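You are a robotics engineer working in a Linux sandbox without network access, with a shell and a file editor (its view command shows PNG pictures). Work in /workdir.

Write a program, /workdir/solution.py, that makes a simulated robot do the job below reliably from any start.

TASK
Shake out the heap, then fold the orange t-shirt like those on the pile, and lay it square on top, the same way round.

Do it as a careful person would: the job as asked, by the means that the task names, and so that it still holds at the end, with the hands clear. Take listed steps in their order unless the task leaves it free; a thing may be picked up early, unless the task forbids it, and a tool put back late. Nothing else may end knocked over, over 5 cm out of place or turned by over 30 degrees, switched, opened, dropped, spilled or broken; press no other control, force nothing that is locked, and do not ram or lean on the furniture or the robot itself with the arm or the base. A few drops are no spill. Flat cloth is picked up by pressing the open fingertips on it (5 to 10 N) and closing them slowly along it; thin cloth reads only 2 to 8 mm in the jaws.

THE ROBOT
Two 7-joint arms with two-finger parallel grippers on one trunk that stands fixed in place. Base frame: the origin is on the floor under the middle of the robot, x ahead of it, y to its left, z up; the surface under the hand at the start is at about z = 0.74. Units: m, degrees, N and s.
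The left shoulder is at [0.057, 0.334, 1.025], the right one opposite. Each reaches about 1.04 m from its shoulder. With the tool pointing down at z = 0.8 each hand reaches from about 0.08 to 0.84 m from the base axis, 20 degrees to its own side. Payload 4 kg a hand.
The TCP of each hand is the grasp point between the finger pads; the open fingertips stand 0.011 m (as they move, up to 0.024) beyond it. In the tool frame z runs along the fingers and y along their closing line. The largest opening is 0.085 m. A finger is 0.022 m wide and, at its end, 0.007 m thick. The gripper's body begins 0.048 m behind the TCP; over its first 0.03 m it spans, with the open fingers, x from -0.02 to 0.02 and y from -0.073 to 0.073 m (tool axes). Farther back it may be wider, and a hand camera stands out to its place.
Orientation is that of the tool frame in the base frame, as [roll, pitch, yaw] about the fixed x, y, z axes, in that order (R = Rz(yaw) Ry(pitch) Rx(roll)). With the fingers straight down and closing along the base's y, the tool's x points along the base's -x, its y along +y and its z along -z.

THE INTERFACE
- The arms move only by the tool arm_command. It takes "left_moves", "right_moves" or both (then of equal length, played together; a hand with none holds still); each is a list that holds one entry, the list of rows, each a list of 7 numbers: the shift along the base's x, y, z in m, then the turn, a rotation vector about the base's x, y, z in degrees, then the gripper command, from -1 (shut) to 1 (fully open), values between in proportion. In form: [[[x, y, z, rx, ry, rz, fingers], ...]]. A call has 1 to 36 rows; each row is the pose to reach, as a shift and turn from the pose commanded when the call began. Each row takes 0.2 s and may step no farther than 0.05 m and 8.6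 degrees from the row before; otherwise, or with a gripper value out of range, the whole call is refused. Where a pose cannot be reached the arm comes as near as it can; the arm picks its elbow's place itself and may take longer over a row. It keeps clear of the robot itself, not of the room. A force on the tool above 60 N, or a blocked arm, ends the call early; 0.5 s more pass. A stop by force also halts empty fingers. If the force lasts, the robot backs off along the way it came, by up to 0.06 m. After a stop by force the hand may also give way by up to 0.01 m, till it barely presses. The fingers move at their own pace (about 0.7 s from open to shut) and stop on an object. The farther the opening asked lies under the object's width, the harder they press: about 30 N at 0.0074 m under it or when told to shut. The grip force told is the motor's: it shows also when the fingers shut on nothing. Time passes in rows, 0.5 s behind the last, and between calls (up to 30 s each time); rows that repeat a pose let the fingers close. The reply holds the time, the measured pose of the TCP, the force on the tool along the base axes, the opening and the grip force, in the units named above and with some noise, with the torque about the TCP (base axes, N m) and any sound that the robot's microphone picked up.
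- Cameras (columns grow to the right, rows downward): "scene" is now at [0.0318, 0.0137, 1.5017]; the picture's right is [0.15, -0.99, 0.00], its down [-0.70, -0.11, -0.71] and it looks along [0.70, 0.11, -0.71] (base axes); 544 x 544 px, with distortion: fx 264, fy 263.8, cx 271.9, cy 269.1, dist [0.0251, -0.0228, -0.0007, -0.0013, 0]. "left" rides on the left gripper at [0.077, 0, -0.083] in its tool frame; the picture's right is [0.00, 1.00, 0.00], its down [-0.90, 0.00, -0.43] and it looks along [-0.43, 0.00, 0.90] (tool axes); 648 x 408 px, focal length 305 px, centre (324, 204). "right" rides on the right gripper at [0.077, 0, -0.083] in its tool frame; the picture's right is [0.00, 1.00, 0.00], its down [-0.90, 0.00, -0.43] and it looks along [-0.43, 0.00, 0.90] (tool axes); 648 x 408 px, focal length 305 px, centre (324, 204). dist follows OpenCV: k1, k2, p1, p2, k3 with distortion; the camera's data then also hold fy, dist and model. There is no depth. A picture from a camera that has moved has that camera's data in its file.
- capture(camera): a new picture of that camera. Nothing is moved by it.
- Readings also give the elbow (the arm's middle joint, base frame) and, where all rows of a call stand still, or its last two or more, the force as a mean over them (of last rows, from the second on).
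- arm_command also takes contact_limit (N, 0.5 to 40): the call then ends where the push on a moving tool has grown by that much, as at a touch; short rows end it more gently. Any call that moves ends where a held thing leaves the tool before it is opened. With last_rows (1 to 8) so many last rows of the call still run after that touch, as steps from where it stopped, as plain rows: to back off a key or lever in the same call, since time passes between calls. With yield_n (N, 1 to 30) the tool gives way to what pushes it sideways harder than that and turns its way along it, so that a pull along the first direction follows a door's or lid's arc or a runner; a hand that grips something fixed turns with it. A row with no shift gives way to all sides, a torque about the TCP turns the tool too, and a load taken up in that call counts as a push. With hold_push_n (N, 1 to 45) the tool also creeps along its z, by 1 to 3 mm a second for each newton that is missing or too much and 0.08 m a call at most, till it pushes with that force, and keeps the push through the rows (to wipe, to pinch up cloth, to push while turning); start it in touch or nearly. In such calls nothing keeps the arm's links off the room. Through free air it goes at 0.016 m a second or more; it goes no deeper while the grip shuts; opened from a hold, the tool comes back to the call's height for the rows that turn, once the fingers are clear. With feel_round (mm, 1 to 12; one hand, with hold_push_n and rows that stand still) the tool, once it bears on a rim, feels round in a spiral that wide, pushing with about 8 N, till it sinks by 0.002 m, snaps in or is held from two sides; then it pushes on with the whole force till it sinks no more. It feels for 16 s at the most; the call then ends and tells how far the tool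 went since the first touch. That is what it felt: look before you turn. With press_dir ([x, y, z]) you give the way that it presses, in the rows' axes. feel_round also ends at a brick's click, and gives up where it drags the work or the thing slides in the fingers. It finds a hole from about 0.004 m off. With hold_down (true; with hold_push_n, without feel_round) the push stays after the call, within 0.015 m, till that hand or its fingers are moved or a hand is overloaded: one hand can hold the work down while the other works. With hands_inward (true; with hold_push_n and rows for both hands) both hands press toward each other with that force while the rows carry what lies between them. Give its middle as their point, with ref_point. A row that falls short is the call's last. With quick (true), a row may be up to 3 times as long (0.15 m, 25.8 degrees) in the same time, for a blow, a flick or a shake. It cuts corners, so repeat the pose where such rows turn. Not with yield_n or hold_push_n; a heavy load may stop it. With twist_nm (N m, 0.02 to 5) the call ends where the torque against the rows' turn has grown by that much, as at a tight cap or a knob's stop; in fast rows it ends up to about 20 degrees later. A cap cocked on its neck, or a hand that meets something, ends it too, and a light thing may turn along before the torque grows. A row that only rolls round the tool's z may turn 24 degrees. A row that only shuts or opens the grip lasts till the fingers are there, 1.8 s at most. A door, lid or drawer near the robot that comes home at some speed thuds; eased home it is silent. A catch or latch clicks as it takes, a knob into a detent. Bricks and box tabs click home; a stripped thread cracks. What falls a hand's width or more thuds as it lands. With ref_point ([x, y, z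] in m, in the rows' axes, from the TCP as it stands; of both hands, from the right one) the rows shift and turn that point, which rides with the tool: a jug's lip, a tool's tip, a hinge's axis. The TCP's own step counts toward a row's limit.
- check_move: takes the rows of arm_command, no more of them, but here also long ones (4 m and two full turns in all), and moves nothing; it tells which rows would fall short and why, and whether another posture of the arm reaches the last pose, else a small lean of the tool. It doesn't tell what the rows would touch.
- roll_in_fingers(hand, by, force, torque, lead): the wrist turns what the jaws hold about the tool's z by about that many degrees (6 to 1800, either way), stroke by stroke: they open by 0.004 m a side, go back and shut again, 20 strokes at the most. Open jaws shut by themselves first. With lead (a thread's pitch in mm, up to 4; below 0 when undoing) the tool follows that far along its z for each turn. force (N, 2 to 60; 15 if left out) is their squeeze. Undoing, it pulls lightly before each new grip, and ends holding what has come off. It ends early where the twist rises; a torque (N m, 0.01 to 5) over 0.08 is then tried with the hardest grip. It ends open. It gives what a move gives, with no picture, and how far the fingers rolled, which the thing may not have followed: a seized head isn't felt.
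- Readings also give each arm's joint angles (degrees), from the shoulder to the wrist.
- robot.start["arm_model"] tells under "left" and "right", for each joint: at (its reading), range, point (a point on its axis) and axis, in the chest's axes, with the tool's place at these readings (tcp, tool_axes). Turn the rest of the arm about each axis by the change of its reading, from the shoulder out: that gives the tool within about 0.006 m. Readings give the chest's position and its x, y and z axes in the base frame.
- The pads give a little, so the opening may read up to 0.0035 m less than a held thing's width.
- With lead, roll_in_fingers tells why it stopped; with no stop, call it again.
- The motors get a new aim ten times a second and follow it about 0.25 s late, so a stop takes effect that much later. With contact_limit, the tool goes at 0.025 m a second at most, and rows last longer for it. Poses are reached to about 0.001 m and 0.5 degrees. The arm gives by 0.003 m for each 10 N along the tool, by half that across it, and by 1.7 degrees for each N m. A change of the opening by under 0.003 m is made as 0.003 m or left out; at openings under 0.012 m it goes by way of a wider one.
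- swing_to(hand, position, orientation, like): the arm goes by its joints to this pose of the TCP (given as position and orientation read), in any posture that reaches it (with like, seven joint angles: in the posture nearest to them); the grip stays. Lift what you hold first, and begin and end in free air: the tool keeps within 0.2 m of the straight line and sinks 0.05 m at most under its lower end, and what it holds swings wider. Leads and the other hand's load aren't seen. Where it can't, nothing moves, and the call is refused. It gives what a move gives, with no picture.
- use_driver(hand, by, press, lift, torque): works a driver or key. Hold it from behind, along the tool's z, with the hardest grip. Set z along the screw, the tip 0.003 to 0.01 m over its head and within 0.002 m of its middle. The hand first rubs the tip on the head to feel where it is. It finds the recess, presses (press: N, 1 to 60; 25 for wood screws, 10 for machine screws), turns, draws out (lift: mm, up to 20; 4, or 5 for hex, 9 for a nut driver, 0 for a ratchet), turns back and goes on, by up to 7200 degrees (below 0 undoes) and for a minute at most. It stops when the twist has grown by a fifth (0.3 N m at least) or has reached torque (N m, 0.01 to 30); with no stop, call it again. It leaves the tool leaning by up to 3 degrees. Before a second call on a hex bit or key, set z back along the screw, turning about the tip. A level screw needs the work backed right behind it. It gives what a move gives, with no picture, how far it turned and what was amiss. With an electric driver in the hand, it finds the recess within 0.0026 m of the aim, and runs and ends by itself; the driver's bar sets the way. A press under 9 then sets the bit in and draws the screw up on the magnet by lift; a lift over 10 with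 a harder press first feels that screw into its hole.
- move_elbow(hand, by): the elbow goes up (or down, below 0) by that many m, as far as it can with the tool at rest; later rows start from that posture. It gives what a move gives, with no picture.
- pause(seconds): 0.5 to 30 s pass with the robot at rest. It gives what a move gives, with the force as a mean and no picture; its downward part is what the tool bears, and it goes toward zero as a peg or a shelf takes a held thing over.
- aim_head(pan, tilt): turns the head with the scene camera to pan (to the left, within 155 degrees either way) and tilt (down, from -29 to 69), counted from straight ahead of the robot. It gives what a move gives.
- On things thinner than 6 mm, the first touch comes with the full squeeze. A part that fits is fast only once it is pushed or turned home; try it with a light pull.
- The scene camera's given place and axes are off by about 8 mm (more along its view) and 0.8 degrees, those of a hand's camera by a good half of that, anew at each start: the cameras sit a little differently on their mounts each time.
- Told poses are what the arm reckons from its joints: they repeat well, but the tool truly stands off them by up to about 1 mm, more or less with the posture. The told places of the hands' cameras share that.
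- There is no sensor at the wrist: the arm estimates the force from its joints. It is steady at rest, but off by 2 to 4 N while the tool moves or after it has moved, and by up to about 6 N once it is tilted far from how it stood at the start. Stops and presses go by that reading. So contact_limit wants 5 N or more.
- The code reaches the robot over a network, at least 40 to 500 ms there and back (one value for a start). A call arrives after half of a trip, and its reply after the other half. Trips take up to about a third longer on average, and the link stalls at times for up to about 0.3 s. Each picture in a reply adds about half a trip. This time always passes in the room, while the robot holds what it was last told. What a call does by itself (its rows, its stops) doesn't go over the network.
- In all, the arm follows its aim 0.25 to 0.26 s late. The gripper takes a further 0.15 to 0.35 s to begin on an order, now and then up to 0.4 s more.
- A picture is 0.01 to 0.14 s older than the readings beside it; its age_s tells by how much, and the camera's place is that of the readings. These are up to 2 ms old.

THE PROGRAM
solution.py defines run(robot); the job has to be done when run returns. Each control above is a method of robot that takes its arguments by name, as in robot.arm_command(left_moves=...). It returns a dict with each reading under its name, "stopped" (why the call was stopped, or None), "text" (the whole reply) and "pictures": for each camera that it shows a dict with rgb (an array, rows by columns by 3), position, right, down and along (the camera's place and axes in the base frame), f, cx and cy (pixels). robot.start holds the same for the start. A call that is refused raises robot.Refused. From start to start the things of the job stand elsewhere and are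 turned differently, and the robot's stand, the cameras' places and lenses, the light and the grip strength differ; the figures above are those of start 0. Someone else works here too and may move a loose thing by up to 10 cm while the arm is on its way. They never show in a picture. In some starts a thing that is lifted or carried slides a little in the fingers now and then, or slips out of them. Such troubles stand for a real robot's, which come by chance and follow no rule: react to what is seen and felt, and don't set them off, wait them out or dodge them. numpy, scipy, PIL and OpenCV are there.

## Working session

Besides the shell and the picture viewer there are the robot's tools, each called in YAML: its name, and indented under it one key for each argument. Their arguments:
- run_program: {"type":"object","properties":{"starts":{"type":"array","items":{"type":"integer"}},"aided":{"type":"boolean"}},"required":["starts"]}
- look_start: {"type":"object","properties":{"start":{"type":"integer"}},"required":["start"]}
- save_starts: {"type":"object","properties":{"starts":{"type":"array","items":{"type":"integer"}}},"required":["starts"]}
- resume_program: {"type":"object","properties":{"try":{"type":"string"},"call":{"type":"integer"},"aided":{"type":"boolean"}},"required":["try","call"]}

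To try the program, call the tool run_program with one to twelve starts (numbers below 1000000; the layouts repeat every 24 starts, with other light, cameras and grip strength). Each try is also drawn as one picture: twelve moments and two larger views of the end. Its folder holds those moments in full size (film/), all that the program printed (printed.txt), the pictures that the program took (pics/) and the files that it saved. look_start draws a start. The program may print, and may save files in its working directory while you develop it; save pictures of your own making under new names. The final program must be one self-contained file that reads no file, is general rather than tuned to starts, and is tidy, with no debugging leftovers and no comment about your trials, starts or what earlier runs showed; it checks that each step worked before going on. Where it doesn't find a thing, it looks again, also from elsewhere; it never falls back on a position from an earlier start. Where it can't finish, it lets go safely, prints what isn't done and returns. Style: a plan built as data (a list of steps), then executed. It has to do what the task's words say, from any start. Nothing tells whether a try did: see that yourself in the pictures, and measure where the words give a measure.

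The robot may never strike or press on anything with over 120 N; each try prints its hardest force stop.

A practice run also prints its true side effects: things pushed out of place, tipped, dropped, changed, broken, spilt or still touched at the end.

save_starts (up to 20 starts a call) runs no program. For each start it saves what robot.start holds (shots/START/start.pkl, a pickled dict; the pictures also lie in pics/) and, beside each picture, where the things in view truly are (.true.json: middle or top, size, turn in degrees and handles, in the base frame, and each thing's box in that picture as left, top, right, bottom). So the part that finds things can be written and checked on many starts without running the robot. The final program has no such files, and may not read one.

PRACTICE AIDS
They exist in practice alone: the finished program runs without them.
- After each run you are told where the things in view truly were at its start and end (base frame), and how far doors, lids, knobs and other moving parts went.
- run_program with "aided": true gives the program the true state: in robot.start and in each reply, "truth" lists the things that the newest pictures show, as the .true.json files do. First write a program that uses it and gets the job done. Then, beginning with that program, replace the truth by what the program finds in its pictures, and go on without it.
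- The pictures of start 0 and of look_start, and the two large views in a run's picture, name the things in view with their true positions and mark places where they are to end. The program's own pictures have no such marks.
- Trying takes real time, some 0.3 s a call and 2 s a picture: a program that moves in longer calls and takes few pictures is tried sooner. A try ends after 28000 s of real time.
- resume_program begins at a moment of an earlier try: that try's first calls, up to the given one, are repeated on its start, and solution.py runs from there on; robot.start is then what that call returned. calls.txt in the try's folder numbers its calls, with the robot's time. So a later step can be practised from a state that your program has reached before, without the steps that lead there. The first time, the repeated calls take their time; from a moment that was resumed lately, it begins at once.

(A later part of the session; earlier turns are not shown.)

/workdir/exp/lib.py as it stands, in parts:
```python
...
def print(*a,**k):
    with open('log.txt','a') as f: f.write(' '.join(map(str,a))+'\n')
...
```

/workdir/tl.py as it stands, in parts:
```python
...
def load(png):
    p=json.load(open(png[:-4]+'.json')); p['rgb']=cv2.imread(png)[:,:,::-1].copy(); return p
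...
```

```bash
cd /workdir; cat src/b_vision.py src/c_find.py
```

```text
# ----------------------------------------------------------------- cameras

def project(picture, points):
    offset = np.asarray(points, float) - picture["position"]
    depth = np.maximum(offset @ picture["along"], 1e-3)
    x, y = offset @ picture["right"] / depth, offset @ picture["down"] / depth
    if picture.get("dist") is not None:
        k1, k2, p1, p2, k3 = picture["dist"]
        r2 = np.minimum(x * x + y * y, 2.5)
        radial = 1 + r2 * (k1 + r2 * (k2 + r2 * k3))
        x, y = (x * radial + 2 * p1 * x * y + p2 * (r2 + 2 * x * x),
                y * radial + p1 * (r2 + 2 * y * y) + 2 * p2 * x * y)
    return np.stack([picture["cx"] + picture["f"] * x,
                     picture["cy"] + picture.get("fy", picture["f"]) * y], axis=-1)


def camera_axes(picture):
    return np.array([picture["right"], picture["down"], picture["along"]], float).T


def remounted(picture, mount):
    """The picture with its camera shifted and turned by `mount`, given in the camera's axes."""
    axes = camera_axes(picture)
    right, down, along = (axes @ Rotation.from_rotvec(mount[3:]).as_matrix()).T
    return dict(picture, position=picture["position"] + axes @ mount[:3], right=right, down=down, along=along)


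def unobstructed(picture):
    """The part of a picture that the robot's own fingers and arms leave free."""
    rows, columns = picture["rgb"].shape[:2]
    free = np.full((rows, columns), 255, np.uint8)
    if picture["camera"] in HANDS:
        finger = np.array([[0, 360], [75, 330], [165, 232], [242, 232], [242, 320], [200, 408], [0, 408]])
        for outline in (finger, finger * [-1, 1] + [columns, 0]):
            cv2.fillPoly(free, [outline], 0)
    for joint in picture.get("arm_points", ()):
        depth = (joint - picture["position"]) @ picture["along"]
        if depth > 0.08:
            cv2.circle(free, np.int32(project(picture, joint)).tolist(), int(0.05 * picture["f"] / depth), 0, -1)
    return free


class Sheet:
    """A picture redrawn on a plane, with the first axis along the rows and the second along the columns."""

    def __init__(self, picture, origin, first, second, size, cell=0.002):
        self.origin, self.cell = np.asarray(origin, float), cell
        self.basis = np.array([first, second], float)
        grid = np.mgrid[:int(size[0] / cell), :int(size[1] / cell)].transpose(1, 2, 0)
        self.places = self.origin + cell * grid @ self.basis
        pixels = project(picture, self.places).astype(np.float32)
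        self.rgb = cv2.remap(picture["rgb"], pixels, None, cv2.INTER_CUBIC)
        self.seen = cv2.remap(unobstructed(picture), pixels, None, cv2.INTER_NEAREST) > 0

    def place(self, pixels):
        """Base-frame places of (column, row) pixels."""
        return self.origin + self.cell * np.asarray(pixels, float)[..., ::-1] @ self.basis


def top_view(picture, height=0.004, cell=0.002):
    return Sheet(picture, [1.05, 0.7, TABLE + height], [-1, 0, 0], [0, -1, 0], (0.95, 1.5), cell)


def features(picture):
    """Features of the table top, as sight lines in the camera's axes, and their descriptors."""
    sheet = top_view(picture, 0.03, 0.0015)
    grey = cv2.cvtColor(sheet.rgb, cv2.COLOR_RGB2GRAY)
    grey = cv2.convertScaleAbs(grey, alpha=128 / max(grey[sheet.seen].mean(), 1))
    points, codes = cv2.SIFT_create(1200, contrastThreshold=0.012).detectAndCompute(
        cv2.GaussianBlur(grey, (0, 0), 0.8), cv2.erode(sheet.seen.astype(np.uint8), np.ones((15, 15))))
    places = sheet.place(np.array([p.pt for p in points]).reshape(-1, 2) - 0.25)
    rays = (places - picture["position"]) @ camera_axes(picture)
    return rays / np.linalg.norm(rays, axis=1, keepdims=True), codes, places


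def fit_mounts(pictures):
    """How the cameras truly sit on their mounts: the sight lines to matched features have to meet."""
    names = sorted({p["camera"] for p in pictures})
    found = [features(p) for p in pictures]
    pairs = []
    for i, (rays_i, codes_i, places_i) in enumerate(found):
        for j, (rays_j, codes_j, places_j) in enumerate(found[:i]):
            apart = np.linalg.norm(np.subtract(pictures[i]["position"], pictures[j]["position"]))
            if apart > 0.06 and min(len(rays_i), len(rays_j)) >= 2:
                near = (cdist(places_i, places_j) < 0.06).astype(np.uint8)
                matches = cv2.BFMatcher().knnMatch(codes_i, codes_j, k=2, mask=near)
                kept = [m[0] for m in matches if len(m) == 2 and m[0].distance < min(0.65 * m[1].distance, 260)]
                pairs.append((i, j, rays_i[[m.queryIdx for m in kept]], rays_j[[m.trainIdx for m in kept]]))

    def misses(values):
        cameras = [remounted(p, values.reshape(-1, 6)[names.index(p["camera"])]) for p in pictures]
        out = [np.zeros(0)]
        for i, j, rays_i, rays_j in pairs:
            a, b = rays_i @ camera_axes(cameras[i]).T, rays_j @ camera_axes(cameras[j]).T
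            base = unit(cameras[j]["position"] - cameras[i]["position"])
            na, nb = np.cross(base, a), np.cross(base, b)
            out.append(np.sum(na * b, axis=1) / np.sqrt(np.sum(na * na + nb * nb, axis=1)) * pictures[i]["f"])
        return np.concatenate(out)

    spread = np.concatenate([np.repeat([0.005, 0.008], 3) * (1 if n in HANDS else 1.7) for n in names])
    values = np.zeros(len(spread))
    for limit in (16.0, 3.0, 1.2):
        good = np.abs(misses(values)) < limit
        values = least_squares(lambda v: np.concatenate([misses(v)[good], 0.4 * v / spread]), values,
                               x_scale=spread, loss="soft_l1", f_scale=0.5).x
    return dict(zip(names, values.reshape(-1, 6))), int(good.sum())


# ------------------------------------------------------------------ finding

def orangeness(sheet):
    red, green, blue = cv2.split(cv2.GaussianBlur(sheet.rgb.astype(np.float32), (0, 0), 0.7))
    return (2 * red - green - blue) / (red + green + blue + 10)


class Patch:
    """One connected piece of orange cloth on a sheet."""

    def __init__(self, sheet, contour):
        self.sheet = sheet
        self.mask = cv2.drawContours(np.zeros(sheet.seen.shape, np.uint8), [contour], 0, 1, -1) > 0
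        self.outline = sheet.place(contour[:, 0])[:, :2]
        self.points = sheet.places[self.mask][:, :2]
        self.centre = self.points.mean(axis=0)
        self.area = len(self.points) * sheet.cell ** 2

    def print_points(self):
        """Where the dark print shows on the cloth."""
        tone, green = orangeness(self.sheet), self.sheet.rgb[..., 1]
        bare = ~self.mask | ~self.sheet.seen | ((tone < 0.2) & (green > np.median(green[self.mask])))
        inner = cv2.distanceTransform(np.uint8(~bare), cv2.DIST_L2, 3) * self.sheet.cell > 0.012
        return self.sheet.places[inner & (tone < 0.7 * np.median(tone[self.mask]))][:, :2]

    def shows_print(self):
        return len(self.print_points()) * self.sheet.cell ** 2 > 0.0002

    def edge(self, through, outward):
        """Where the line through a place leaves the cloth."""
        offsets = self.outline - through
        on_line = np.abs(offsets @ across(outward)) < 0.004
        if not on_line.any():
            raise Setback("the cloth does not lie as it should")
        reach = offsets[on_line] @ outward
        return through + outward * reach[reach > reach.max() - 0.006].mean()

    def tip(self, near, outward, within):
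        """The outline's outermost point near a place, and the way that the cloth points there."""
        close = self.outline[np.linalg.norm(self.outline - near, axis=1) < within]
        if not len(close):
            raise Setback("the cloth's tip is not where it was seen")
        reach = close @ outward
        tip = close[reach > reach.max() - 0.002].mean(axis=0)
        behind = self.points[np.linalg.norm(self.points - tip, axis=1) < 0.035]
        return tip, unit(tip - behind.mean(axis=0)) if len(behind) else outward


def patches(sheet, without=None, least=0.004, sever=0.004):
    """The orange pieces on a sheet, largest first; bridges thinner than `sever` are cut."""
    mask = (orangeness(sheet) > 0.3) & sheet.seen
    if without is not None:
        mask &= without.outside(sheet.places[..., :2]) > 0.012
    disc = cv2.getStructuringElement(cv2.MORPH_ELLIPSE, (int(sever / sheet.cell) | 1,) * 2)
    contours, _ = cv2.findContours(cv2.morphologyEx(np.uint8(mask), cv2.MORPH_OPEN, disc),
                                   cv2.RETR_EXTERNAL, cv2.CHAIN_APPROX_NONE)
    contours = [c for c in contours if cv2.contourArea(c) * sheet.cell ** 2 > least]
    return [Patch(sheet, c) for c in sorted(contours, key=cv2.contourArea, reverse=True)]


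class Box:
    """A rectangle on the table; `up` runs along its length."""

    def __init__(self, centre, up, width, length):
        self.centre, self.up, self.left = np.asarray(centre, float), up, across(up)
        self.width, self.length = width, length

    def at(self, up, left):
        return self.centre + up * self.up + left * self.left

    def corners(self):
        return np.array([self.at(a * self.length / 2, b * self.width / 2) for a in (1, -1) for b in (1, -1)])

    def outside(self, points):
        """How far the points lie outside (below 0: inside)."""
        offset = points - self.centre
        return np.maximum(np.abs(offset @ self.up) - self.length / 2, np.abs(offset @ self.left) - self.width / 2)


def fit_box(patch, up):
    """The rectangle that the outline follows, with its length about along `up`."""
    angle = nearest_turn(cv2.minAreaRect(np.float32(patch.outline))[2], heading(up), 90.0)
    sides = [np.ptp(np.percentile(patch.points @ direction(angle + a), [1, 99])) for a in (90, 0)]

    def box(v):
        return Box(v[:2], direction(np.degrees(v[2])), v[3], v[4])

    return box(least_squares(lambda v: box(v).outside(patch.outline), [*patch.centre, np.radians(angle), *sides],
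                             loss="cauchy", f_scale=0.005).x)


def find_pile(picture, near=None):
    """The folded shirts: a full rectangle with the print on top. Its `up` points to the collar."""
    sheet = top_view(picture, PILE_HEIGHT - 0.008)
    for sever in (0.01, 0.08, 0.13):
        found = []
        for patch in patches(sheet, least=0.03, sever=sever):
            if patch.area < 0.07 and patch.shows_print() and (near is None or np.linalg.norm(patch.centre - near) < 0.15):
                marks = patch.print_points()
                middle = np.median(marks, axis=0)
                marks = marks[np.linalg.norm(marks - middle, axis=1) < 0.1]
                box = fit_box(patch, unit(patch.centre - marks.mean(axis=0)))
                found.append((np.mean(np.abs(box.outside(patch.outline))), box))
        if found and min(f[0] for f in found) < 0.007:
            return min(found, key=lambda f: f[0])[1]
    return None


def find_front_edge(picture, pile):
    """The x of the table's front edge: the last long straight change of colour before the pile."""
    first = 0.19
    sheet = Sheet(picture, [first, pile.centre[1] - 0.6, TABLE], [1, 0, 0], [0, 1, 0],
                  (pile.corners()[:, 0].min() - first, 0.7))
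    light = np.log(cv2.blur(sheet.rgb.astype(np.float32), (9, 1)) + 10)
    change = np.percentile(np.abs(light[4:] - light[:-4]).sum(axis=2), 60, axis=1)
    last = np.flatnonzero(change > 0.5 * change.max())[-1]
    return first + sheet.cell * (2 + max(last - 6, 0) + np.argmax(change[max(last - 6, 0):last + 1]))
```

```bash
cd /workdir; cat src/e_job.py src/dev.py src/t2.py src/mk.sh src/res.sh
```

```text
# ----------------------------------------------------------------- handling

class Job:
    """What is known about the table, and the moves that all steps share."""

    def __init__(self, robot):
        self.robot, self.arms = robot, Arms(robot)
        self.mounts = {}
        self.pile = self.pile_edge = self.front = self.near = self.middle = None
        self.span = self.way = self.hem = None
        self.newest = "right"

    def picture(self, camera):
        picture = dict(self.robot.capture(camera=camera)["pictures"][camera], camera=camera)
        if camera == "scene":
            picture["arm_points"] = []
            for hand in HANDS:
                tcp, back = self.arms.position(hand), -self.arms.axes(hand)[:, 2]
                joints = [tcp + 0.06 * back, tcp + WRIST_BACK * back, self.arms.state[hand + "_elbow"], SHOULDER[hand]]
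                picture["arm_points"] += [p for a, b in zip(joints, joints[1:]) for p in np.linspace(a, b, 12)]
        return remounted(picture, self.mounts.get(camera, np.zeros(6)))

    def shirt(self, picture, height=0.004):
        """The shirt in a picture: the largest orange piece beside the pile."""
        found = [p for p in patches(top_view(picture, height), without=self.pile, least=0.002)
                 if abs(p.centre[1] - self.middle) < 0.5 and p.centre[0] > self.front - 0.05]
        if not found:
            raise Setback("the shirt is not in view")
        return found[0]

    def look(self, hand, xy, distance):
        """A picture from above with one hand's camera."""
        self.go({hand: view_pose(hand, above(xy, 0), distance)}, hold=1)
        return self.picture(hand)

    def holding(self):
        return [hand for hand in HANDS if self.arms.holds(hand)]

    def go(self, *keys, **options):
        """Move, and see that the move ran through and that each hand still has what it had."""
        had = self.holding()
        stopped = self.arms.move(*keys, **options)
        if any(self.arms.opening[hand] == SHUT and not self.arms.holds(hand) for hand in had):
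            raise Setback("the cloth slipped out of the fingers")
        if stopped and "contact_limit" not in options:
            raise Setback(stopped)
        return stopped

    def shifted(self, hands, shift, opening=None):
        return {hand: (self.arms.aim[hand][0] + shift, None, opening) for hand in hands}

    def park(self, hands=HANDS):
        """Take empty hands up and out of the head camera's view."""
        self.go({h: (np.maximum(self.arms.aim[h][0], [-1, -1, TABLE + 0.15]),) for h in hands},
                {h: (HOME[h], tool(0), WIDE) for h in hands})
        for hand in hands:
            self.arms.unwind(hand)

    def pinch(self, poses):
        """Press the open fingertips on the cloth and close them. Tells whether all hands got hold."""
        def lifted(height, opening=None):
            return {h: (p + [0, 0, height], axes, gap if opening is None else opening)
                    for h, (p, axes, gap) in poses.items()}

        self.go(lifted(0.08), lifted(0.02), dict(lifted(0.0), step=0.008))
        note(self.arms, "down")
        self.go(lifted(0.002, SHUT))
        note(self.arms, "closed")
        return all(self.arms.holds(hand) for hand in poses)

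    def take_tip(self, hand, guess, outward):
        """Look closely at a tip of the cloth and pinch it from both flanks."""
        for depth in (0.014, 0.022, 0.03):
            tip, way = self.shirt(self.look(hand, guess, 0.26), 0.006).tip(guess, outward, 0.06)
            log("tip", hand, guess, outward, tip, way)
            if self.pinch({hand: pinch_pose(hand, tip - depth * way, across(way), 0.04, 15 * SIDE[hand])}):
                self.newest = hand
                return
            self.let_go([hand])
            guess = tip
        raise Setback("the fingers did not get hold of the cloth")

    def let_go(self, hands):
        """Open the hands where they are and lift them clear."""
        self.go(self.shifted(hands, [0, 0, 0.003], 0.05))
        self.go({h: (self.arms.aim[h][0] + [0, 0.03 * SIDE[h], 0.08],) for h in hands})

    def set_down(self, way, rim=0.028):
        """Release an edge that was just laid down, and brush the rim that was in the jaws flat along `way`."""
        self.go(self.shifted(HANDS, [0, 0, 0], 0.024))
        self.go(self.shifted(HANDS, [*(rim + 0.008) * way, 0]), self.shifted(HANDS, [*(rim + 0.03) * way, 0.04]), step=0.015)

    def turn_over(self, fold, out, height, splay=0.0):
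        """Carry the held edge over the fold line, which runs through `fold` square to `out`."""
        starts = {h: self.arms.tips(h) for h in HANDS}
        left = unit(starts["left"] - starts["right"])[:2]
        keys = [{} for _ in range(9)]
        for hand, start in starts.items():
            flap, yaw = (start[:2] - fold) @ out, self.arms.yaw(hand)
            for key, part in zip(keys, np.linspace(0, 1, 10)[1:]):
                rise = (start[2] - TABLE) * (1 - part) + height * part + 0.65 * flap * np.sin(np.pi * part)
                key[hand] = grip_pose(above(start[:2] - flap * (1 - np.cos(np.pi * part)) * out, rise), yaw,
                                      -splay * SIDE[hand] * left)
        self.go(*keys, step=0.03)

    def shake(self, hands):
        strokes = [self.shifted(hands, [0, 0, z]) for z in (-0.09, -0.09, 0, 0) * 2]
        self.go(*strokes, step=0.1, quick=True)

    def line(self, middle, height, turn=0.0, yaws=(50, -50), splay=0.0):
        """Both hands holding a line of cloth: side by side, or turned from there to the left."""
        left = direction(90 + turn)
        return {h: grip_pose(above(middle + SIDE[h] * self.span / 2 * left, height), yaw, -splay * SIDE[h] * left)
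                for h, yaw in zip(HANDS, yaws)}

    def held_line(self):
        """The middle and the turn of the line between the hands; notes its length."""
        left, right = (self.arms.tips(hand)[:2] for hand in HANDS)
        self.span = float(np.linalg.norm(left - right))
        return (left + right) / 2, nearest_turn(heading(left - right) - 90, 0, 360)

    def lane(self, x):
        """Where the middle of the line belongs, for both hands to stay clear of the pile."""
        return np.array([x, min(self.middle, self.pile_edge - 0.05 - self.span / 2)])

    def carry(self, end, height, turn, splay=0.0):
        """Lift the line of cloth and take it to another place and turn. Tells the hands' yaws there."""
        start, turned = self.held_line()
        low = self.arms.tips("left")[2] - TABLE
        first = np.array([self.arms.yaw(hand) for hand in HANDS])
        self.go(*[self.line(start + part * (end - start), low + rise * (height - low), turned + part * (turn - turned),
                            first + part * (turn - turned), splay)
                  for rise, part in ((0.15, 0.03), (0.35, 0.15), (0.55, 0.35), (0.75, 0.55), (0.9, 0.8), (1, 1))])
        return first + turn - turned

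    def stretch(self, most):
        """Draw the hands apart until the cloth between them is taut."""
        line = direction(90 + self.held_line()[1])

        def pull():
            return (self.arms.force("right") - self.arms.force("left"))[:2] @ line / 2

        slack = pull()
        while self.span < most - 0.01 and pull() - slack < 2.5:
            more = np.array([*line, 0]) * (most - self.span) / 2
            self.go({h: (self.arms.aim[h][0] + SIDE[h] * more,) for h in HANDS}, step=0.01, contact_limit=5)
            self.held_line()
            note(self.arms, "stretch")
        self.span -= 0.008

    def spread(self, height):
        """Lift the shirt with both hands, shake it and pull it taut."""
        self.held_line()
        self.span -= 0.02
        self.go({h: (np.maximum(self.arms.aim[h][0], [-1, -1, TABLE + 0.12]),) for h in HANDS},
                self.line(self.lane(self.front + 0.4), height + 0.03, splay=15))
        self.shake(HANDS)
        self.stretch(0.64)

    def lay(self, drop, end, way, height, **line):
        """Lower the hanging shirt while drawing it over the table along `way`, until the hands are at `end`."""
        self.go(self.line(end - way * (drop + 0.01), drop + 0.04, **line), hold=2)
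        self.go(*[self.line(end - way * (part * drop + 0.02), part * drop + 0.02, **line) for part in (0.66, 0.33, 0.08)],
                self.line(end, height, **line), step=0.035)


import time as _time, pickle as _pickle, traceback as _tb
_T0=_time.time(); _N=[0]
def log(*a):
    with np.printoptions(precision=4,suppress=True,linewidth=250):
        with open('log.txt','a') as f: f.write(' '.join(f'{x:.4f}' if isinstance(x,float) else str(x) for x in a)+'\n')
def note(arms,tag):
    r=arms.state
    log(f"[{_time.time()-_T0:5.0f}s clk {r['clock']:.1f}] {tag}", *[f"{h[0]}:{np.round(arms.position(h),3).tolist()} F{r[h+'_force']} g{r[h+'_finger_gap']:.4f}" for h in HANDS], (r['stopped'] or '')[:60])
def dump(**k):
    _N[0]+=1; _pickle.dump(k,open(f'dump{_N[0]:02d}.pkl','wb'))
class Spy:
    def __init__(s,r): s._r=r; s.start=r.start; s.Refused=r.Refused; s.truth=r.start.get('truth'); s.n=0; s.pics=0
    def __getattr__(s,n):
        def f(**k):
            s.n+=1; out=getattr(s._r,n)(**k)
            if n=='capture': s.truth=out.get('truth'); s.pics+=1
            else:
                with open('text.txt','a') as g: g.write(f"#{s.n} {n} "+' | '.join(l for l in out['text'].split('\n') if not any(w in l for w in('torque','force:','gap:','chest','head pan','truth')))[:1200]+'\n')
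            return out
        return f
def truth(job,tag):
    note(job.arms,f'#{job.robot.n} pic{job.robot.pics} '+tag)
    for t in job.robot.truth or []:
        if t.get('name')=='orange t-shirt': log('    T',{k:v for k,v in t.items() if k not in('name','box','centre')})
def snap(job,tag):
    job.picture('scene'); truth(job,tag)
def save_job(job):
    _pickle.dump({k:v for k,v in job.__dict__.items() if k in('mounts','front','near','pile_edge','middle','span','way','hem')}|{'pile':job.pile.__dict__},open('job.pkl','wb'))
def restore(robot,d):
    job=Job(Spy(robot)); J=_pickle.loads(d); p=J.pop('pile'); job.__dict__.update(J); job.pile=Box(p['centre'],p['up'],p['width'],p['length']); save_job(job); return job
def play(job,steps):
    try:
        for s in steps: note(job.arms,f'== #{job.robot.n} '+s.__name__); s(job); save_job(job)
    except Setback as e: note(job.arms,'SETBACK '+str(e))
    except Exception: log(_tb.format_exc())
    note(job.arms,f'end #{job.robot.n}')
def run(robot):
    job=Job(Spy(robot))
    steps=[survey,pick_up,shake_out,take_hem,lay_flat,fold_first_side,fold_second_side,stack]; i=0; fails=0
    while i<len(steps) and fails<3 and job.arms.state['clock']<(200 if i<4 else 400):
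        try:
            note(job.arms,f'== #{job.robot.n} '+steps[i].__name__); steps[i](job); i+=1; save_job(job)
        except Setback as e:
            note(job.arms,'SETBACK '+str(e)); fails+=1+9*(i>4); i=min(i,1)
        except Exception: log(_tb.format_exc()); return
    note(job.arms,f'end #{job.robot.n}')
#!/bin/bash
cd /workdir/src; cat a_motion.py b_vision.py c_find.py e_job.py f_steps.py dev.py $1 > ../solution.py; python -c "exec(open('/workdir/solution.py').read())"
#!/bin/bash
# res.sh run "python statements using job"
cd /workdir/src; python - "$1" "$2" <<'P'
import sys
d=open(f'/workdir/runs/{sys.argv[1]}/job.pkl','rb').read()
open('t9.py','w').write(f'def run(robot):\n    job=restore(robot,{d!r})\n    {sys.argv[2]}\n')
P
./mk.sh t9.py
```

```bash
cd /workdir; cat src/f_steps.py; cat vw.py; cat mock.py mrun.py
```

```text
# -------------------------------------------------------------------- steps

def note_pile(job, pile):
    job.pile = pile
    job.pile_edge = pile.corners()[:, 1].min()


def survey(job):
    """Find the pile and the table's edge, and learn how the cameras sit."""
    for hand in HANDS:
        job.arms.unwind(hand)
    for pan, tilt in ((0, 52), (25, 52), (-25, 52), (0, 38), (0, 65)):
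        job.robot.aim_head(pan=pan, tilt=tilt)
        pile = find_pile(job.picture("scene"))
        if pile is not None:
            break
    else:
        raise Setback("the pile is not in view")
    job.robot.aim_head(pan=heading([0.6, pile.centre[1] - 0.35]), tilt=52)
    job.mounts = {}
    pictures = [job.picture("scene")]
    for hand in HANDS:
        side = SIDE[hand]
        target = above([max(pile.centre[0] + 0.05, 0.58), pile.centre[1] - 0.2 + 0.06 * side], 0.02)
        for yaw, lean, distance in ((60 * side, 25, 0.42), (0, 0, 0.36), (0, 30, 0.46), (-70 * side, 30, 0.42)):
            job.go({hand: view_pose(hand, target, distance, yaw, lean)}, hold=1)
            pictures.append(job.picture(hand))
        job.park([hand])
    job.mounts, matches = fit_mounts(pictures)
    picture = job.picture("scene")
    pile = find_pile(picture)
    if matches < 100 or pile is None:
        raise Setback("the cameras' pictures do not agree")
    note_pile(job, pile)
    job.front = find_front_edge(picture, pile)
    job.near = max(job.front + 0.04, 0.33)
    job.middle = job.pile_edge - 0.3
    log("pile", pile.centre, heading(pile.up), pile.width, pile.length, "front", job.front, matches)


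def pick_up(job):
    """Get the shirt into one hand, by a tip."""
    if len(job.holding()) == 2:
        job.let_go([job.newest])
    if not job.holding():
        job.go(job.shifted(HANDS, [0, 0, 0], WIDE))
        job.park()
        heap = job.shirt(job.picture("scene"), 0.02)
        hand = "left" if heap.centre[1] > job.middle - 0.05 else "right"
        offsets = heap.outline - heap.centre
        best = np.argmax(np.linalg.norm(offsets, axis=1) + 0.3 * SIDE[hand] * offsets[:, 1])
        job.take_tip(hand, heap.outline[best], unit(offsets[best]))


def shake_out(job):
    """Shake the shirt in one hand, trail it over the table and take its far tip in the other."""
    hand = job.holding()[0]
    side, free = SIDE[hand], OTHER[hand]
    x = max(job.front + 0.26, 0.5)
    start, end = (job.middle - 0.1, job.pile_edge + 0.04) if hand == "left" else (job.middle + 0.14, job.middle - 0.32)
    if job.arms.aim[free][0][2] < HOME[free][2] - 0.01 or job.arms.opening[free] < WIDE:
        job.park([free])
    job.go({hand: grip_pose(np.maximum(job.arms.tips(hand), [-1, -1, TABLE + 0.18]), job.arms.yaw(hand))},
           {hand: grip_pose(above([x, start], 0.6), 30 * side)})
    job.shake([hand])
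    job.arms.wait(0.8)
    job.go({hand: grip_pose(above([x, start + 0.72 * (end - start)], 0.28), 50 * side)},
           {hand: grip_pose(above([x, end], 0.24), 50 * side)}, step=0.035)
    tail = job.shirt(job.picture("scene"), 0.01)
    truth(job, "trail")
    offsets = tail.outline - [x, end]
    far = np.argmax(np.linalg.norm(offsets, axis=1) * (side * offsets[:, 1] < 0))
    job.take_tip(free, tail.outline[far], unit(offsets[far]))


def next_grips(job, shirt):
    """From the shirt as it lies behind the hands: which tips to take, to come nearer to holding its hem."""
    middle, _ = job.held_line()
    depth, left = (shirt.outline - middle).T
    ways = {hand: unit([1, SIDE[hand]]) for hand in HANDS}
    corners = {hand: shirt.outline[np.argmax(shirt.outline @ way)] for hand, way in ways.items()}
    far = np.argmax(depth)
    nearer = "left" if left[far] > 0 else "right"
    log("laid span", job.span, "area", shirt.area, "far", depth[far], left[far], *[c - middle for c in corners.values()])
    if (corners["left"] - corners["right"])[1] > 0.27 and min(c[0] for c in corners.values()) - middle[0] > 0.27:
        return {hand: (corners[hand], ways[hand]) for hand in HANDS}
    if depth[far] > 0.3 and job.span > 0.57:
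        return {nearer: (shirt.outline[far], np.array([1.0, 0.0]))}
    if depth[far] > 0.14 and job.span > 0.42 and (nearer == job.newest or job.span > 0.53):
        return {OTHER[nearer]: (shirt.outline[far], np.array([1.0, 0.0]))}
    raise Setback("the shirt is still tangled")


def take_hem(job):
    """Go from tip to tip, until the hands have the two corners of the hem."""
    for _ in range(4):
        job.spread(SHIRT_LENGTH + 0.02)
        snap(job, "spread")
        if abs(job.span - SHIRT_WIDTH + 0.03) < 0.045:
            return
        job.span -= 0.02
        job.lay(0.38, job.lane(job.near + 0.02), direction(180), 0.02, splay=15)
        shirt = job.shirt(job.picture("scene"), 0.008)
        truth(job, "laid")
        grips = next_grips(job, shirt)
        job.let_go(list(grips))
        for hand, (place, way) in grips.items():
            job.take_tip(hand, place, way)
    raise Setback("the hem was not found")


def lay_flat(job):
    """Lay the shirt down from its hem, with the print up."""
    corner = job.arms.tips("left")
    hanging = patches(Sheet(job.picture("scene"), corner, [0, 0, -1], [0, -1, 0], (SHIRT_LENGTH, job.span)), least=0.04)
    if not hanging:
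        raise Setback("the shirt does not hang open")
    log("print", len(hanging[0].print_points()) * 4, hanging[0].area)
    job.way = direction(0 if hanging[0].shows_print() else 180)
    job.hem = job.lane(max(job.near, 0.39) + 0.42 if job.way[0] > 0 else job.near)
    job.lay(SHIRT_LENGTH - 0.02, job.hem, job.way, 0.008, yaws=(60, -60))
    job.set_down(job.way)
    job.park()
    snap(job, "flat")


def fold_first_side(job):
    """Lift the shirt along one fold line and lay it on its front, with that side folded over the back."""
    shirt = job.shirt(job.picture("scene"))
    hem, up = job.hem, -job.way
    rows = np.arange(0.05, 0.23, 0.02)
    middles = [(shirt.edge(hem + row * up, across(up)) + shirt.edge(hem + row * up, -across(up))) / 2 for row in rows]
    widths = [np.linalg.norm(shirt.edge(hem + row * up, across(up)) - shirt.edge(hem + row * up, -across(up))) for row in rows]
    if not shirt.shows_print():
        raise Setback("the shirt lies face down")
    chest = np.median(shirt.print_points(), axis=0)
    waist = np.median(middles, axis=0)
    up = unit(chest - waist)
    fold = waist + FOLDED_WIDTH / 2 * across(up) * np.sign(up[0])
    ends = {hand: shirt.edge(fold, SIDE[hand] * up) for hand in HANDS}
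    log("flat", shirt.area, np.array(widths), heading(up), waist, chest, ends, np.linalg.norm(ends["left"] - ends["right"]))
    if shirt.area < 0.12:
        raise Setback("the shirt does not lie flat")
    if not job.pinch({h: pinch_pose(h, ends[h] - SIDE[h] * 0.016 * up, across(up), 0.035) for h in HANDS}):
        raise Setback("the fingers did not get hold of the cloth")
    middle = job.lane(job.near + 0.195)
    yaws = job.carry(middle + 0.17 * job.way, 0.41, 0)
    snap(job, "hang1")
    job.lay(0.355, middle - 0.195 * job.way, -job.way, 0.006, yaws=yaws)
    snap(job, "laid1")
    job.set_down(-job.way)
    job.park()
    snap(job, "fold1")


def fold_second_side(job):
    """Take the far side by its hem corner and its sleeve, and turn it over the back."""
    shirt = job.shirt(job.picture("scene"), 0.006)
    edge = np.array([shirt.edge(shirt.centre + [0, y], -job.way) for y in np.linspace(-0.17, 0.12, 15)])
    slope, offset = np.polyfit(edge[:, 1], edge[:, 0], 1)
    origin, out = np.array([offset, 0]), unit([1, -slope]) * job.way[0]
    left = across(out) * job.way[0]
    corner = shirt.outline[np.argmax(shirt.outline @ (out - left))]
    sleeve = shirt.outline[np.argmax(shirt.outline @ (out + 0.3 * left))]
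    edges = {"left": shirt.edge(sleeve - 0.015 * left, out), "right": shirt.edge(corner + 0.018 * left, out)}
    log("second", origin, heading(out), edges, [(e - origin) @ out for e in edges.values()])
    if not job.pinch({h: pinch_pose(h, edges[h] - 0.008 * out, out, 0.04, -90 * SIDE[h]) for h in HANDS}):
        raise Setback("the fingers did not get hold of the cloth")
    snap(job, "pinched2")
    starts = {h: job.arms.tips(h)[:2] for h in HANDS}
    yaws = {h: job.arms.yaw(h) for h in HANDS}
    flaps = {h: (starts[h] - origin) @ out - FOLDED_WIDTH - 0.008 for h in HANDS}
    job.go(*[{h: grip_pose(above(starts[h] - flaps[h] * (1 - np.cos(a)) * out, 0.012 * a / np.pi + 0.6 * flaps[h] * np.sin(a)), yaws[h])
              for h in HANDS} for a in np.linspace(0, np.pi, 9)[1:]], step=0.03)
    snap(job, "laid2")
    job.set_down(-out)
    job.park()
    snap(job, "fold2")


def fold_in_half(job):
    shirt = job.shirt(job.picture("scene"), 0.008)
    strip = fit_box(shirt, direction(90))
    lines = {h: strip.at(0, -0.082 * SIDE[h]) for h in HANDS}
    hem = {h: shirt.edge(strip.at(0, 0.082 * SIDE[h]), -strip.up) for h in HANDS}
    collar = {h: shirt.edge(lines[h], strip.up) for h in HANDS}
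    log("end", strip.centre, heading(strip.up), strip.width, strip.length, hem, collar)
    if not job.pinch({h: pinch_pose(h, hem[h] + 0.006 * strip.up, strip.up, 0.036, 0, 0.001, 12 * SIDE[h]) for h in HANDS}):
        raise Setback("the fingers did not get hold of the cloth")
    start, turn = job.held_line()
    end = np.mean(list(collar.values()), axis=0) - (0.024 + 0.02) * strip.up
    job.turn_over((start + end) / 2, -strip.up, 0.018, 12)
    job.rims = {h: (collar[h], job.arms.tips(OTHER[h])[:2] + 0.024 * strip.up) for h in HANDS}
    job.up = strip.up
    job.set_down(strip.up, 0.024)
    job.park()
    snap(job, "fold3")
    job.look("right", strip.at(0.1, 0), 0.35); truth(job, "close3"); job.park(["right"])


def stack(job):
    pile, up, poses = job.pile, job.up, {}
    for h, (collar, hem) in job.rims.items():
        gap = (hem - collar) @ up
        outer, inner = max(gap, 0) + 0.007, min(gap, 0) - 0.028
        log("rim", h, gap, outer - inner)
        poses[h] = pinch_pose(h, collar + (outer + inner) / 2 * up, up, outer - inner, 0, 0.002, -12 * SIDE[h])
    if not job.pinch(poses):
        raise Setback("the fingers did not get hold of the cloth")
    hang, turn = 0.19, heading(pile.up)
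    yaws = job.carry(np.array([job.near + 0.15, job.pile_edge - 0.1]), PILE_HEIGHT + hang + 0.05, turn, 12)
    snap(job, "hang4")

    def at(up, height):
        return job.line(pile.at(up, 0), PILE_HEIGHT + height, turn, yaws, 12)

    job.go(at(-0.135, hang + 0.03), hold=3)
    snap(job, "over")
    job.go(at(-0.125, hang), at(-0.03, 0.12), at(0.04, 0.05), at(0.065, 0.018), step=0.025)
    snap(job, "laid4")
    job.set_down(pile.up, 0.045)
    job.park()
    job.look("left", pile.centre, 0.35); truth(job, "close4"); job.park(["left"])
    snap(job, "done")
"""vw.py run_glob tags [mode] [cols]: tiles of the scene pictures at tagged moments; tag:r = raw crop"""
import sys,re,glob,pickle,os; sys.path.insert(0,'/workdir')
from tl import *
for f in 'a_motion b_vision'.split(): exec(open(f'/workdir/src/{f}.py').read())
runs=[d for g in sys.argv[1].split(',') for d in sorted(glob.glob('/workdir/runs/'+g),key=lambda d:int(re.search(r'start(\d+)',d).group(1)))]
tags=sys.argv[2].split(','); cols=int(sys.argv[3]); res=float(sys.argv[4]) if len(sys.argv)>4 else 0.002
ims=[]
for d in runs:
    J=pickle.load(open(d+'/job.pkl','rb')); L=open(d+'/log.txt').read().split('\n'); files=sorted(glob.glob(d+'/pics/*_scene.png'))
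    for i,l in enumerate(L):
        m=re.search(r'\] #(\d+) pic(\d+) (\w+)',l)
        if not m: continue
        for t in tags:
            if t.split(':')[0]!=m.group(3): continue
            allp=sorted(f for f in glob.glob(d+'/pics/*.png') if not os.path.basename(f).startswith('000'))
            f=allp[int(m.group(2))-1+(not glob.glob(d+'/pics/000*'))]; p=load(f); cam=f[:-4].split('_')[-1]; p=remounted(p,J['mounts'][cam])
            T=eval(L[i+1][6:]) if L[i+1].startswith('    T') else {}
            if t.endswith(':r'):
                c=project(p,T.get('centre',T.get('neck',[0.55,J['middle'],0.9]))) if 0 else project(p,np.mean(T['own_corners'],0) if T else [0.55,J['middle'],0.95])
                x,y=np.clip(np.int32(c)-110,0,544-220); im=cv2.resize(p['rgb'][y:y+220,x:x+220],None,fx=0.0027/res,fy=0.0027/res,interpolation=cv2.INTER_CUBIC)
            else:
                if t.endswith(':p'): c=J['pile']['centre']; xr=(c[0]-.2,c[0]+.2); yr=(c[1]-.2,c[1]+.2); z=0.79; r=res*0.4/0.6
                else: xr=(0.27,0.87); yr=(J['middle']-.33,J['middle']+.33); z=0.745; r=res
                im=ortho(p,z,xr,yr,r)
                for k,q in enumerate(T.get('own_corners',[])+([T['neck']] if T else [])):
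                    cv2.circle(im,(int((yr[1]-q[1])/r),int((xr[1]-q[0])/r)),3,[(0,255,0),(0,255,0),(0,120,255),(0,120,255),(255,255,255)][k],-1)
            ims.append(lab(im,f"{d.split('start')[1]} {m.group(3)} #{m.group(1)} {T.get('lies_open','')}"))
save('/workdir/view/a.png',tile(ims,cols))
import numpy as np, sys
sys.path.insert(0,'/workdir')
from kin import M, CH, S, fk as _fk, ik
from scipy.spatial.transform import Rotation as Rot
def rod(a,t):
    K=np.array([[0,-a[2],a[1]],[a[2],0,-a[0]],[-a[1],a[0],0]]); return np.eye(3)+np.sin(t)*K+(1-np.cos(t))*K@K
MM={h:{k:np.array(v,float) for k,v in M[h].items() if k in('point','axis','at','tcp','tool_axes','range')} for h in('left','right')}
def fkj(h,q):
    m=MM[h]; R=np.eye(3); t=np.zeros(3); P=[];A=[]
    for i in range(7):
        p=m['point'][i]; P.append(R@p+t+CH); A.append(R@m['axis'][i])
        Ri=rod(m['axis'][i]/np.linalg.norm(m['axis'][i]),np.radians(q[i]-m['at'][i])); t=t+R@(p-Ri@p); R=R@Ri
    x=R@m['tcp']+t+CH; P=np.array(P);A=np.array(A)
    return x,R@m['tool_axes'].T,P,np.vstack([np.cross(A,x-P).T,A.T])
def track(h,q,p,R):
    lo,hi=MM[h]['range'].T; q=q.copy()
    for it in range(30):
        x,Q,P,J=fkj(h,q); e=np.r_[p-x,Rot.from_matrix(R@Q.T).as_rotvec()]
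        if np.linalg.norm(e)<3e-4: break
        d=J.T@np.linalg.solve(J@J.T+2e-4*np.eye(6),e); d*=min(1,0.06/np.abs(d).max())
        q=np.clip(q+np.degrees(d),lo,hi)
    return q,np.linalg.norm(e[:3]),P,x,Q
class Mock:
    class Refused(Exception): pass
    def __init__(s):
        s.q={h:np.array(S[h+'_joint angles'],float) for h in('left','right')}; s.g={h:0.085 for h in s.q}; s.clock=0; s.reset(); s.start=s.reply()
    def reset(s): s.lo={h:np.full(7,999.) for h in s.q}; s.hi={h:np.full(7,-999.) for h in s.q}; s.err=0; s.near=9; s.rad=9
    def reply(s):
        r={'clock':s.clock,'stopped':None,'text':''}
        for h,q in s.q.items():
            x,Q,P,J=fkj(h,q); r[h+'_position']=x; r[h+'_orientation']=Rot.from_matrix(Q).as_euler('xyz',degrees=True); r[h+'_force']=[0,0,0]
            r[h+'_finger_gap']=max(s.g[h],0.003); r[h+'_joint angles']=q.copy(); r[h+'_elbow']=P[3]
        return r
    def body(s,h):
        x,Q,P,J=fkj(h,s.q[h]); z=Q[:,2]
        pts=[(p,0.047) for a,b in((P[1],P[3]),(P[3],P[5]),(P[5],x-0.1*z)) for p in np.linspace(a,b,8)]
        pts+=[(x-0.063*z+k*Q[:,1],0.022) for k in(-.05,0,.05)]+[(x+Q@[0.077,k,-0.095],0.02) for k in (-.03,0,.03)]+[(x,0.015)]
        return np.array([p for p,r in pts]),np.array([r for p,r in pts])
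    def arm_command(s,left_moves=None,right_moves=None,**k):
        mv={h:m[0] for h,m in(('left',left_moves),('right',right_moves)) if m}; o={h:fkj(h,s.q[h])[:2] for h in mv}
        for i in range(len(next(iter(mv.values())))):
            for h in mv:
                r=mv[h][i]; s.q[h],e,*_=track(h,s.q[h],o[h][0]+r[:3],Rot.from_rotvec(r[3:6],degrees=True).as_matrix()@o[h][1]); s.g[h]=(r[6]+1)/2*0.085
                if e>0.01 and s.err<=0.01: print('   short',h,np.round(o[h][0]+r[:3],2),np.round(s.q[h]),np.round((Rot.from_rotvec(r[3:6],degrees=True).as_matrix()@o[h][1])[:,2],2))
                s.err=max(s.err,e); s.lo[h]=np.minimum(s.lo[h],s.q[h]); s.hi[h]=np.maximum(s.hi[h],s.q[h])
            (a,ra),(b,rb)=s.body('left'),s.body('right')
            D=np.linalg.norm(a[:,None]-b[None],axis=2)-ra[:,None]-rb[None]
            if D.min()<0.02 and s.near>=0.02: i_,j_=np.unravel_index(D.argmin(),D.shape); print('   near',i_,j_,np.round(a[-1],2),np.round(b[-1],2),np.round(a[i_],2))
            s.near=min(s.near,(np.linalg.norm(a[:,None]-b[None],axis=2)-ra[:,None]-rb[None]).min())
            s.rad=min(s.rad,np.linalg.norm(np.vstack([a,b])[:,:2],axis=1).min()); s.clock+=0.2
        s.clock+=0.7; return s.reply()
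    def swing_to(s,hand,position,orientation,like):
        s.q[hand],e=ik(hand,np.array(position),Rot.from_euler('xyz',orientation,degrees=True).as_matrix(),np.array(like,float),w=3e-3); s.clock+=3; return s.reply()
    def pause(s,seconds): return s.reply()
    def report(s,tag):
        f=lambda h:' '.join(f'{s.lo[h][i]:.0f}:{s.hi[h][i]:.0f}' for i in range(7)) if s.lo[h][0]<900 else '-'
        print(f'{tag:10s} err{s.err*1000:3.0f} near{s.near:.3f} rad{s.rad:.2f} L {f("left")} | R {f("right")}'); s.reset()
import sys,pickle; sys.path.insert(0,'/workdir')
from mock import *
import os; os.chdir('/tmp')
exec(open('/workdir/solution.py').read())
def log(*a): pass
note=snap=truth=log
HALF=np.array([[0.18,0.0],[0.18,0.28],[0.235,0.258],[0.285,0.345],[0.18,0.405],[0.065,0.445]]); PAT=np.vstack([HALF,HALF[::-1]*[-1,1]])
def patch(poly,mark=None):
    p=dict(S['pictures']['scene'],camera='scene'); sh=top_view(p); sh.seen[:]=True; sh.rgb[:]=120
    px=lambda P:np.int32(np.round((sh.origin[:2]-P)/sh.cell))[:,::-1]
    cv2.fillPoly(sh.rgb,[px(poly)],(200,80,20))
    if mark is not None: cv2.circle(sh.rgb,px(mark[None])[0].tolist(),12,(40,30,30),-1)
    return patches(sh)[0]
def sim(s,face,verbose=True):
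    _,f,px,py,yaw=pickle.load(open('/workdir/layouts.pkl','rb'))[s]
    r=Mock(); job=Job(r); job.picture=lambda c:dict(S['pictures']['scene'],camera='scene')
    note_pile(job,Box([px,py],direction(yaw),0.205,0.235)); job.front=f; job.near=max(f+0.04,0.33); job.middle=job.pile_edge-0.3
    for h in HANDS: job.arms.unwind(h)
    job.arms.opening={h:SHUT for h in HANDS}; job.span=0.33; job.go(job.line(job.lane(f+0.4),0.5,splay=15)); r.reset()
    Patch.shows_print=lambda s:face
    global patches; op=patches; patches=lambda *a,**k:[patch_] ; 
    try: lay_flat(job)
    finally: patches=op
    r.report(f'{s} flat{face:d}'); Patch.shows_print=lambda s:True
    hem,up=job.hem+0.01*job.way,-job.way; job.shirt=lambda *a:patch(hem+PAT[:,1:]*up+PAT[:,:1]*across(up),hem+0.3*up)
    fold_first_side(job); r.report('first')
    o=np.array([job.near+0.195,job.middle-0.215])-0.195*job.way; poly=o+np.vstack([HALF+[0.106,0],[[0,0.43],[0,0]]])*[job.way[0],1]
    job.shirt=lambda *a:patch(poly); fold_second_side(job); r.report('second')
    poly=o+np.array([[0,0],[0.21,0],[0.21,0.43],[0.17,0.445],[0.04,0.445],[0,0.43]])*[job.way[0],1]; stack(job); r.report('stack')
patch_=patch(np.array([[.5,0],[.8,0],[.8,.3],[.5,.3]]))
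for s,face in eval(sys.argv[1]):
    try: sim(s,face)
    except Setback as e: print(s,'SETBACK',e)
```

```bash
cd /workdir; cat src/d_pattern.py | head -80; python vw.py '011_*' laid,flat 8 0.0028; python -c "
import pickle
for l in pickle.load(open('layouts.pkl','rb')): print([round(float(x),3) for x in l],end=' ')"
```

```text
# ------------------------------------------------------- the shirt's pattern

HALF_PATTERN = np.array([[0.18, 0.0], [0.18, 0.28], [0.235, 0.258], [0.285, 0.345], [0.18, 0.405], [0.065, 0.445]])
PATTERN = np.vstack([HALF_PATTERN, HALF_PATTERN[::-1] * [-1, 1]])
HEM_WIDTH, SHIRT_LENGTH = 0.36, 0.445
HEM_CORNERS = [(np.array([s * 0.18, 0.0]), unit([s, -1.0])) for s in (1, -1)]
SLEEVE_TIPS = [(np.array([s * 0.285, 0.345]), unit([s, 0.15])) for s in (1, -1)]


def along_outline(polygon, spacing):
    edges = zip(polygon, np.roll(polygon, -1, axis=0))
    return np.vstack([np.linspace(a, b, max(1, round(np.linalg.norm(b - a) / spacing)), endpoint=False)
                      for a, b in edges])


class Hold:
    """The shirt pulled taut between two of its points, with both flaps folded down over the line.

    Pulled on the bias, the weave shears: `skew` is the angle by which it does.
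    """
    CELL, SHAPE, RISE = 0.008, (64, 104), 0.025
    EDGE = along_outline(PATTERN, 0.03)

    def __init__(self, left, right, skew=20.0):
        self.grips = {"left": left, "right": right}
        slant = np.radians(skew) * np.sin(2 * np.radians(heading(right - left)))
        self.weave = np.array([[1.0, 0.0], [np.sin(slant), np.cos(slant)]])
        self.span = np.linalg.norm((right - left) @ self.weave)

    def hang(self, points):
        """Pattern points as (along the line from its middle, signed depth); what overhangs an end droops."""
        line = unit((self.grips["right"] - self.grips["left"]) @ self.weave)
        offset = (points - (self.grips["left"] + self.grips["right"]) / 2) @ self.weave
        along, depth = offset @ line, offset @ across(line)
        over = along - np.clip(along, -self.span / 2, self.span / 2)
        reach = np.maximum(np.hypot(depth, 0.9 * over) - self.RISE, 0)
        return np.stack([along - 0.6 * over, np.copysign(reach, depth)], axis=-1)

    def silhouette(self):
        mask = np.zeros(self.SHAPE, np.uint8)
        for flip in (1, -1):
            pixels = self.hang(self.EDGE) * [1, flip] / self.CELL + [self.SHAPE[1] / 2, 0]
            cv2.fillPoly(mask, [np.int32(np.round(pixels * 8))], 1, shift=3)
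        return mask > 0

    def held(self, corners):
        return [h for h in HANDS if any(np.linalg.norm(self.grips[h] - c) < 0.045 for c, _ in corners)]

    def free_tips(self, corners):
        """Those of the corners that stand clear of the other flap: (pattern point, place, outward)."""
        tips = []
        for corner, outward in corners:
            place, beyond = self.hang(np.array([corner, corner + 0.02 * outward]))
            clear = -cv2.pointPolygonTest(np.float32(self.hang(self.EDGE)), (place[0], -place[1]), True)
            gripped = min(np.linalg.norm(corner - grip) for grip in self.grips.values()) < 0.045
            if clear > 0.02 and abs(place[1]) > 0.06 and not gripped:
                flip = [1, np.sign(place[1])]
                tips.append((corner, place * flip, unit(beyond - place) * flip))
        return tips


def recognise(cloth, seen, span):
    """The hold whose silhouette is most like the cloth's, and by what part of the area it differs."""
    edge = along_outline(PATTERN, 0.022)
    scores = []
    for left in edge[edge[:, 0] >= 0]:
        for right in edge[np.abs(np.linalg.norm(edge - left, axis=1) - span + 0.02) < 0.09]:
            for skew in (10.0, 20.0, 30.0):
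                hold = Hold(left, right, skew)
                if abs(hold.span - span) < 0.05:
                    model = hold.silhouette()
                    wrong = np.sum((model ^ cloth) & seen) / max(np.sum((model | cloth) & seen), 1)
                    scores.append((wrong + 20 * (hold.span - span) ** 2, hold))
    return min(scores, key=lambda s: s[0], default=(1.0, None))

[0.0, 0.296, 0.512, 0.344, 10.7] [1.0, 0.25, 0.445, 0.195, 5.128] [2.0, 0.244, 0.459, 0.223, -13.058] [3.0, 0.204, 0.426, 0.313, 4.92] [4.0, 0.194, 0.427, 0.256, 2.429] [5.0, 0.214, 0.428, 0.35, -0.463] [6.0, 0.306, 0.527, 0.317, -3.819] [7.0, 0.286, 0.464, 0.192, -3.807] [8.0, 0.298, 0.525, 0.375, 12.72] [9.0, 0.236, 0.433, 0.351, -9.806] [10.0, 0.324, 0.544, 0.283, 8.638] [11.0, 0.278, 0.512, 0.335, -7.712] [12.0, 0.248, 0.461, 0.313, -3.413] [13.0, 0.332, 0.494, 0.187, -6.94] [14.0, 0.28, 0.466, 0.222, 0.323] [15.0, 0.208, 0.436, 0.261, 11.468] [16.0, 0.264, 0.498, 0.153, 2.867] [17.0, 0.332, 0.516, 0.232, -8.046] [18.0, 0.242, 0.451, 0.267, -4.734] [19.0, 0.304, 0.539, 0.207, 3.77] [20.0, 0.29, 0.49, 0.269, 2.433] [21.0, 0.35, 0.572, 0.344, 5.569] [22.0, 0.344, 0.552, 0.282, -4.271] [23.0, 0.198, 0.39, 0.217, -7.046] 
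```

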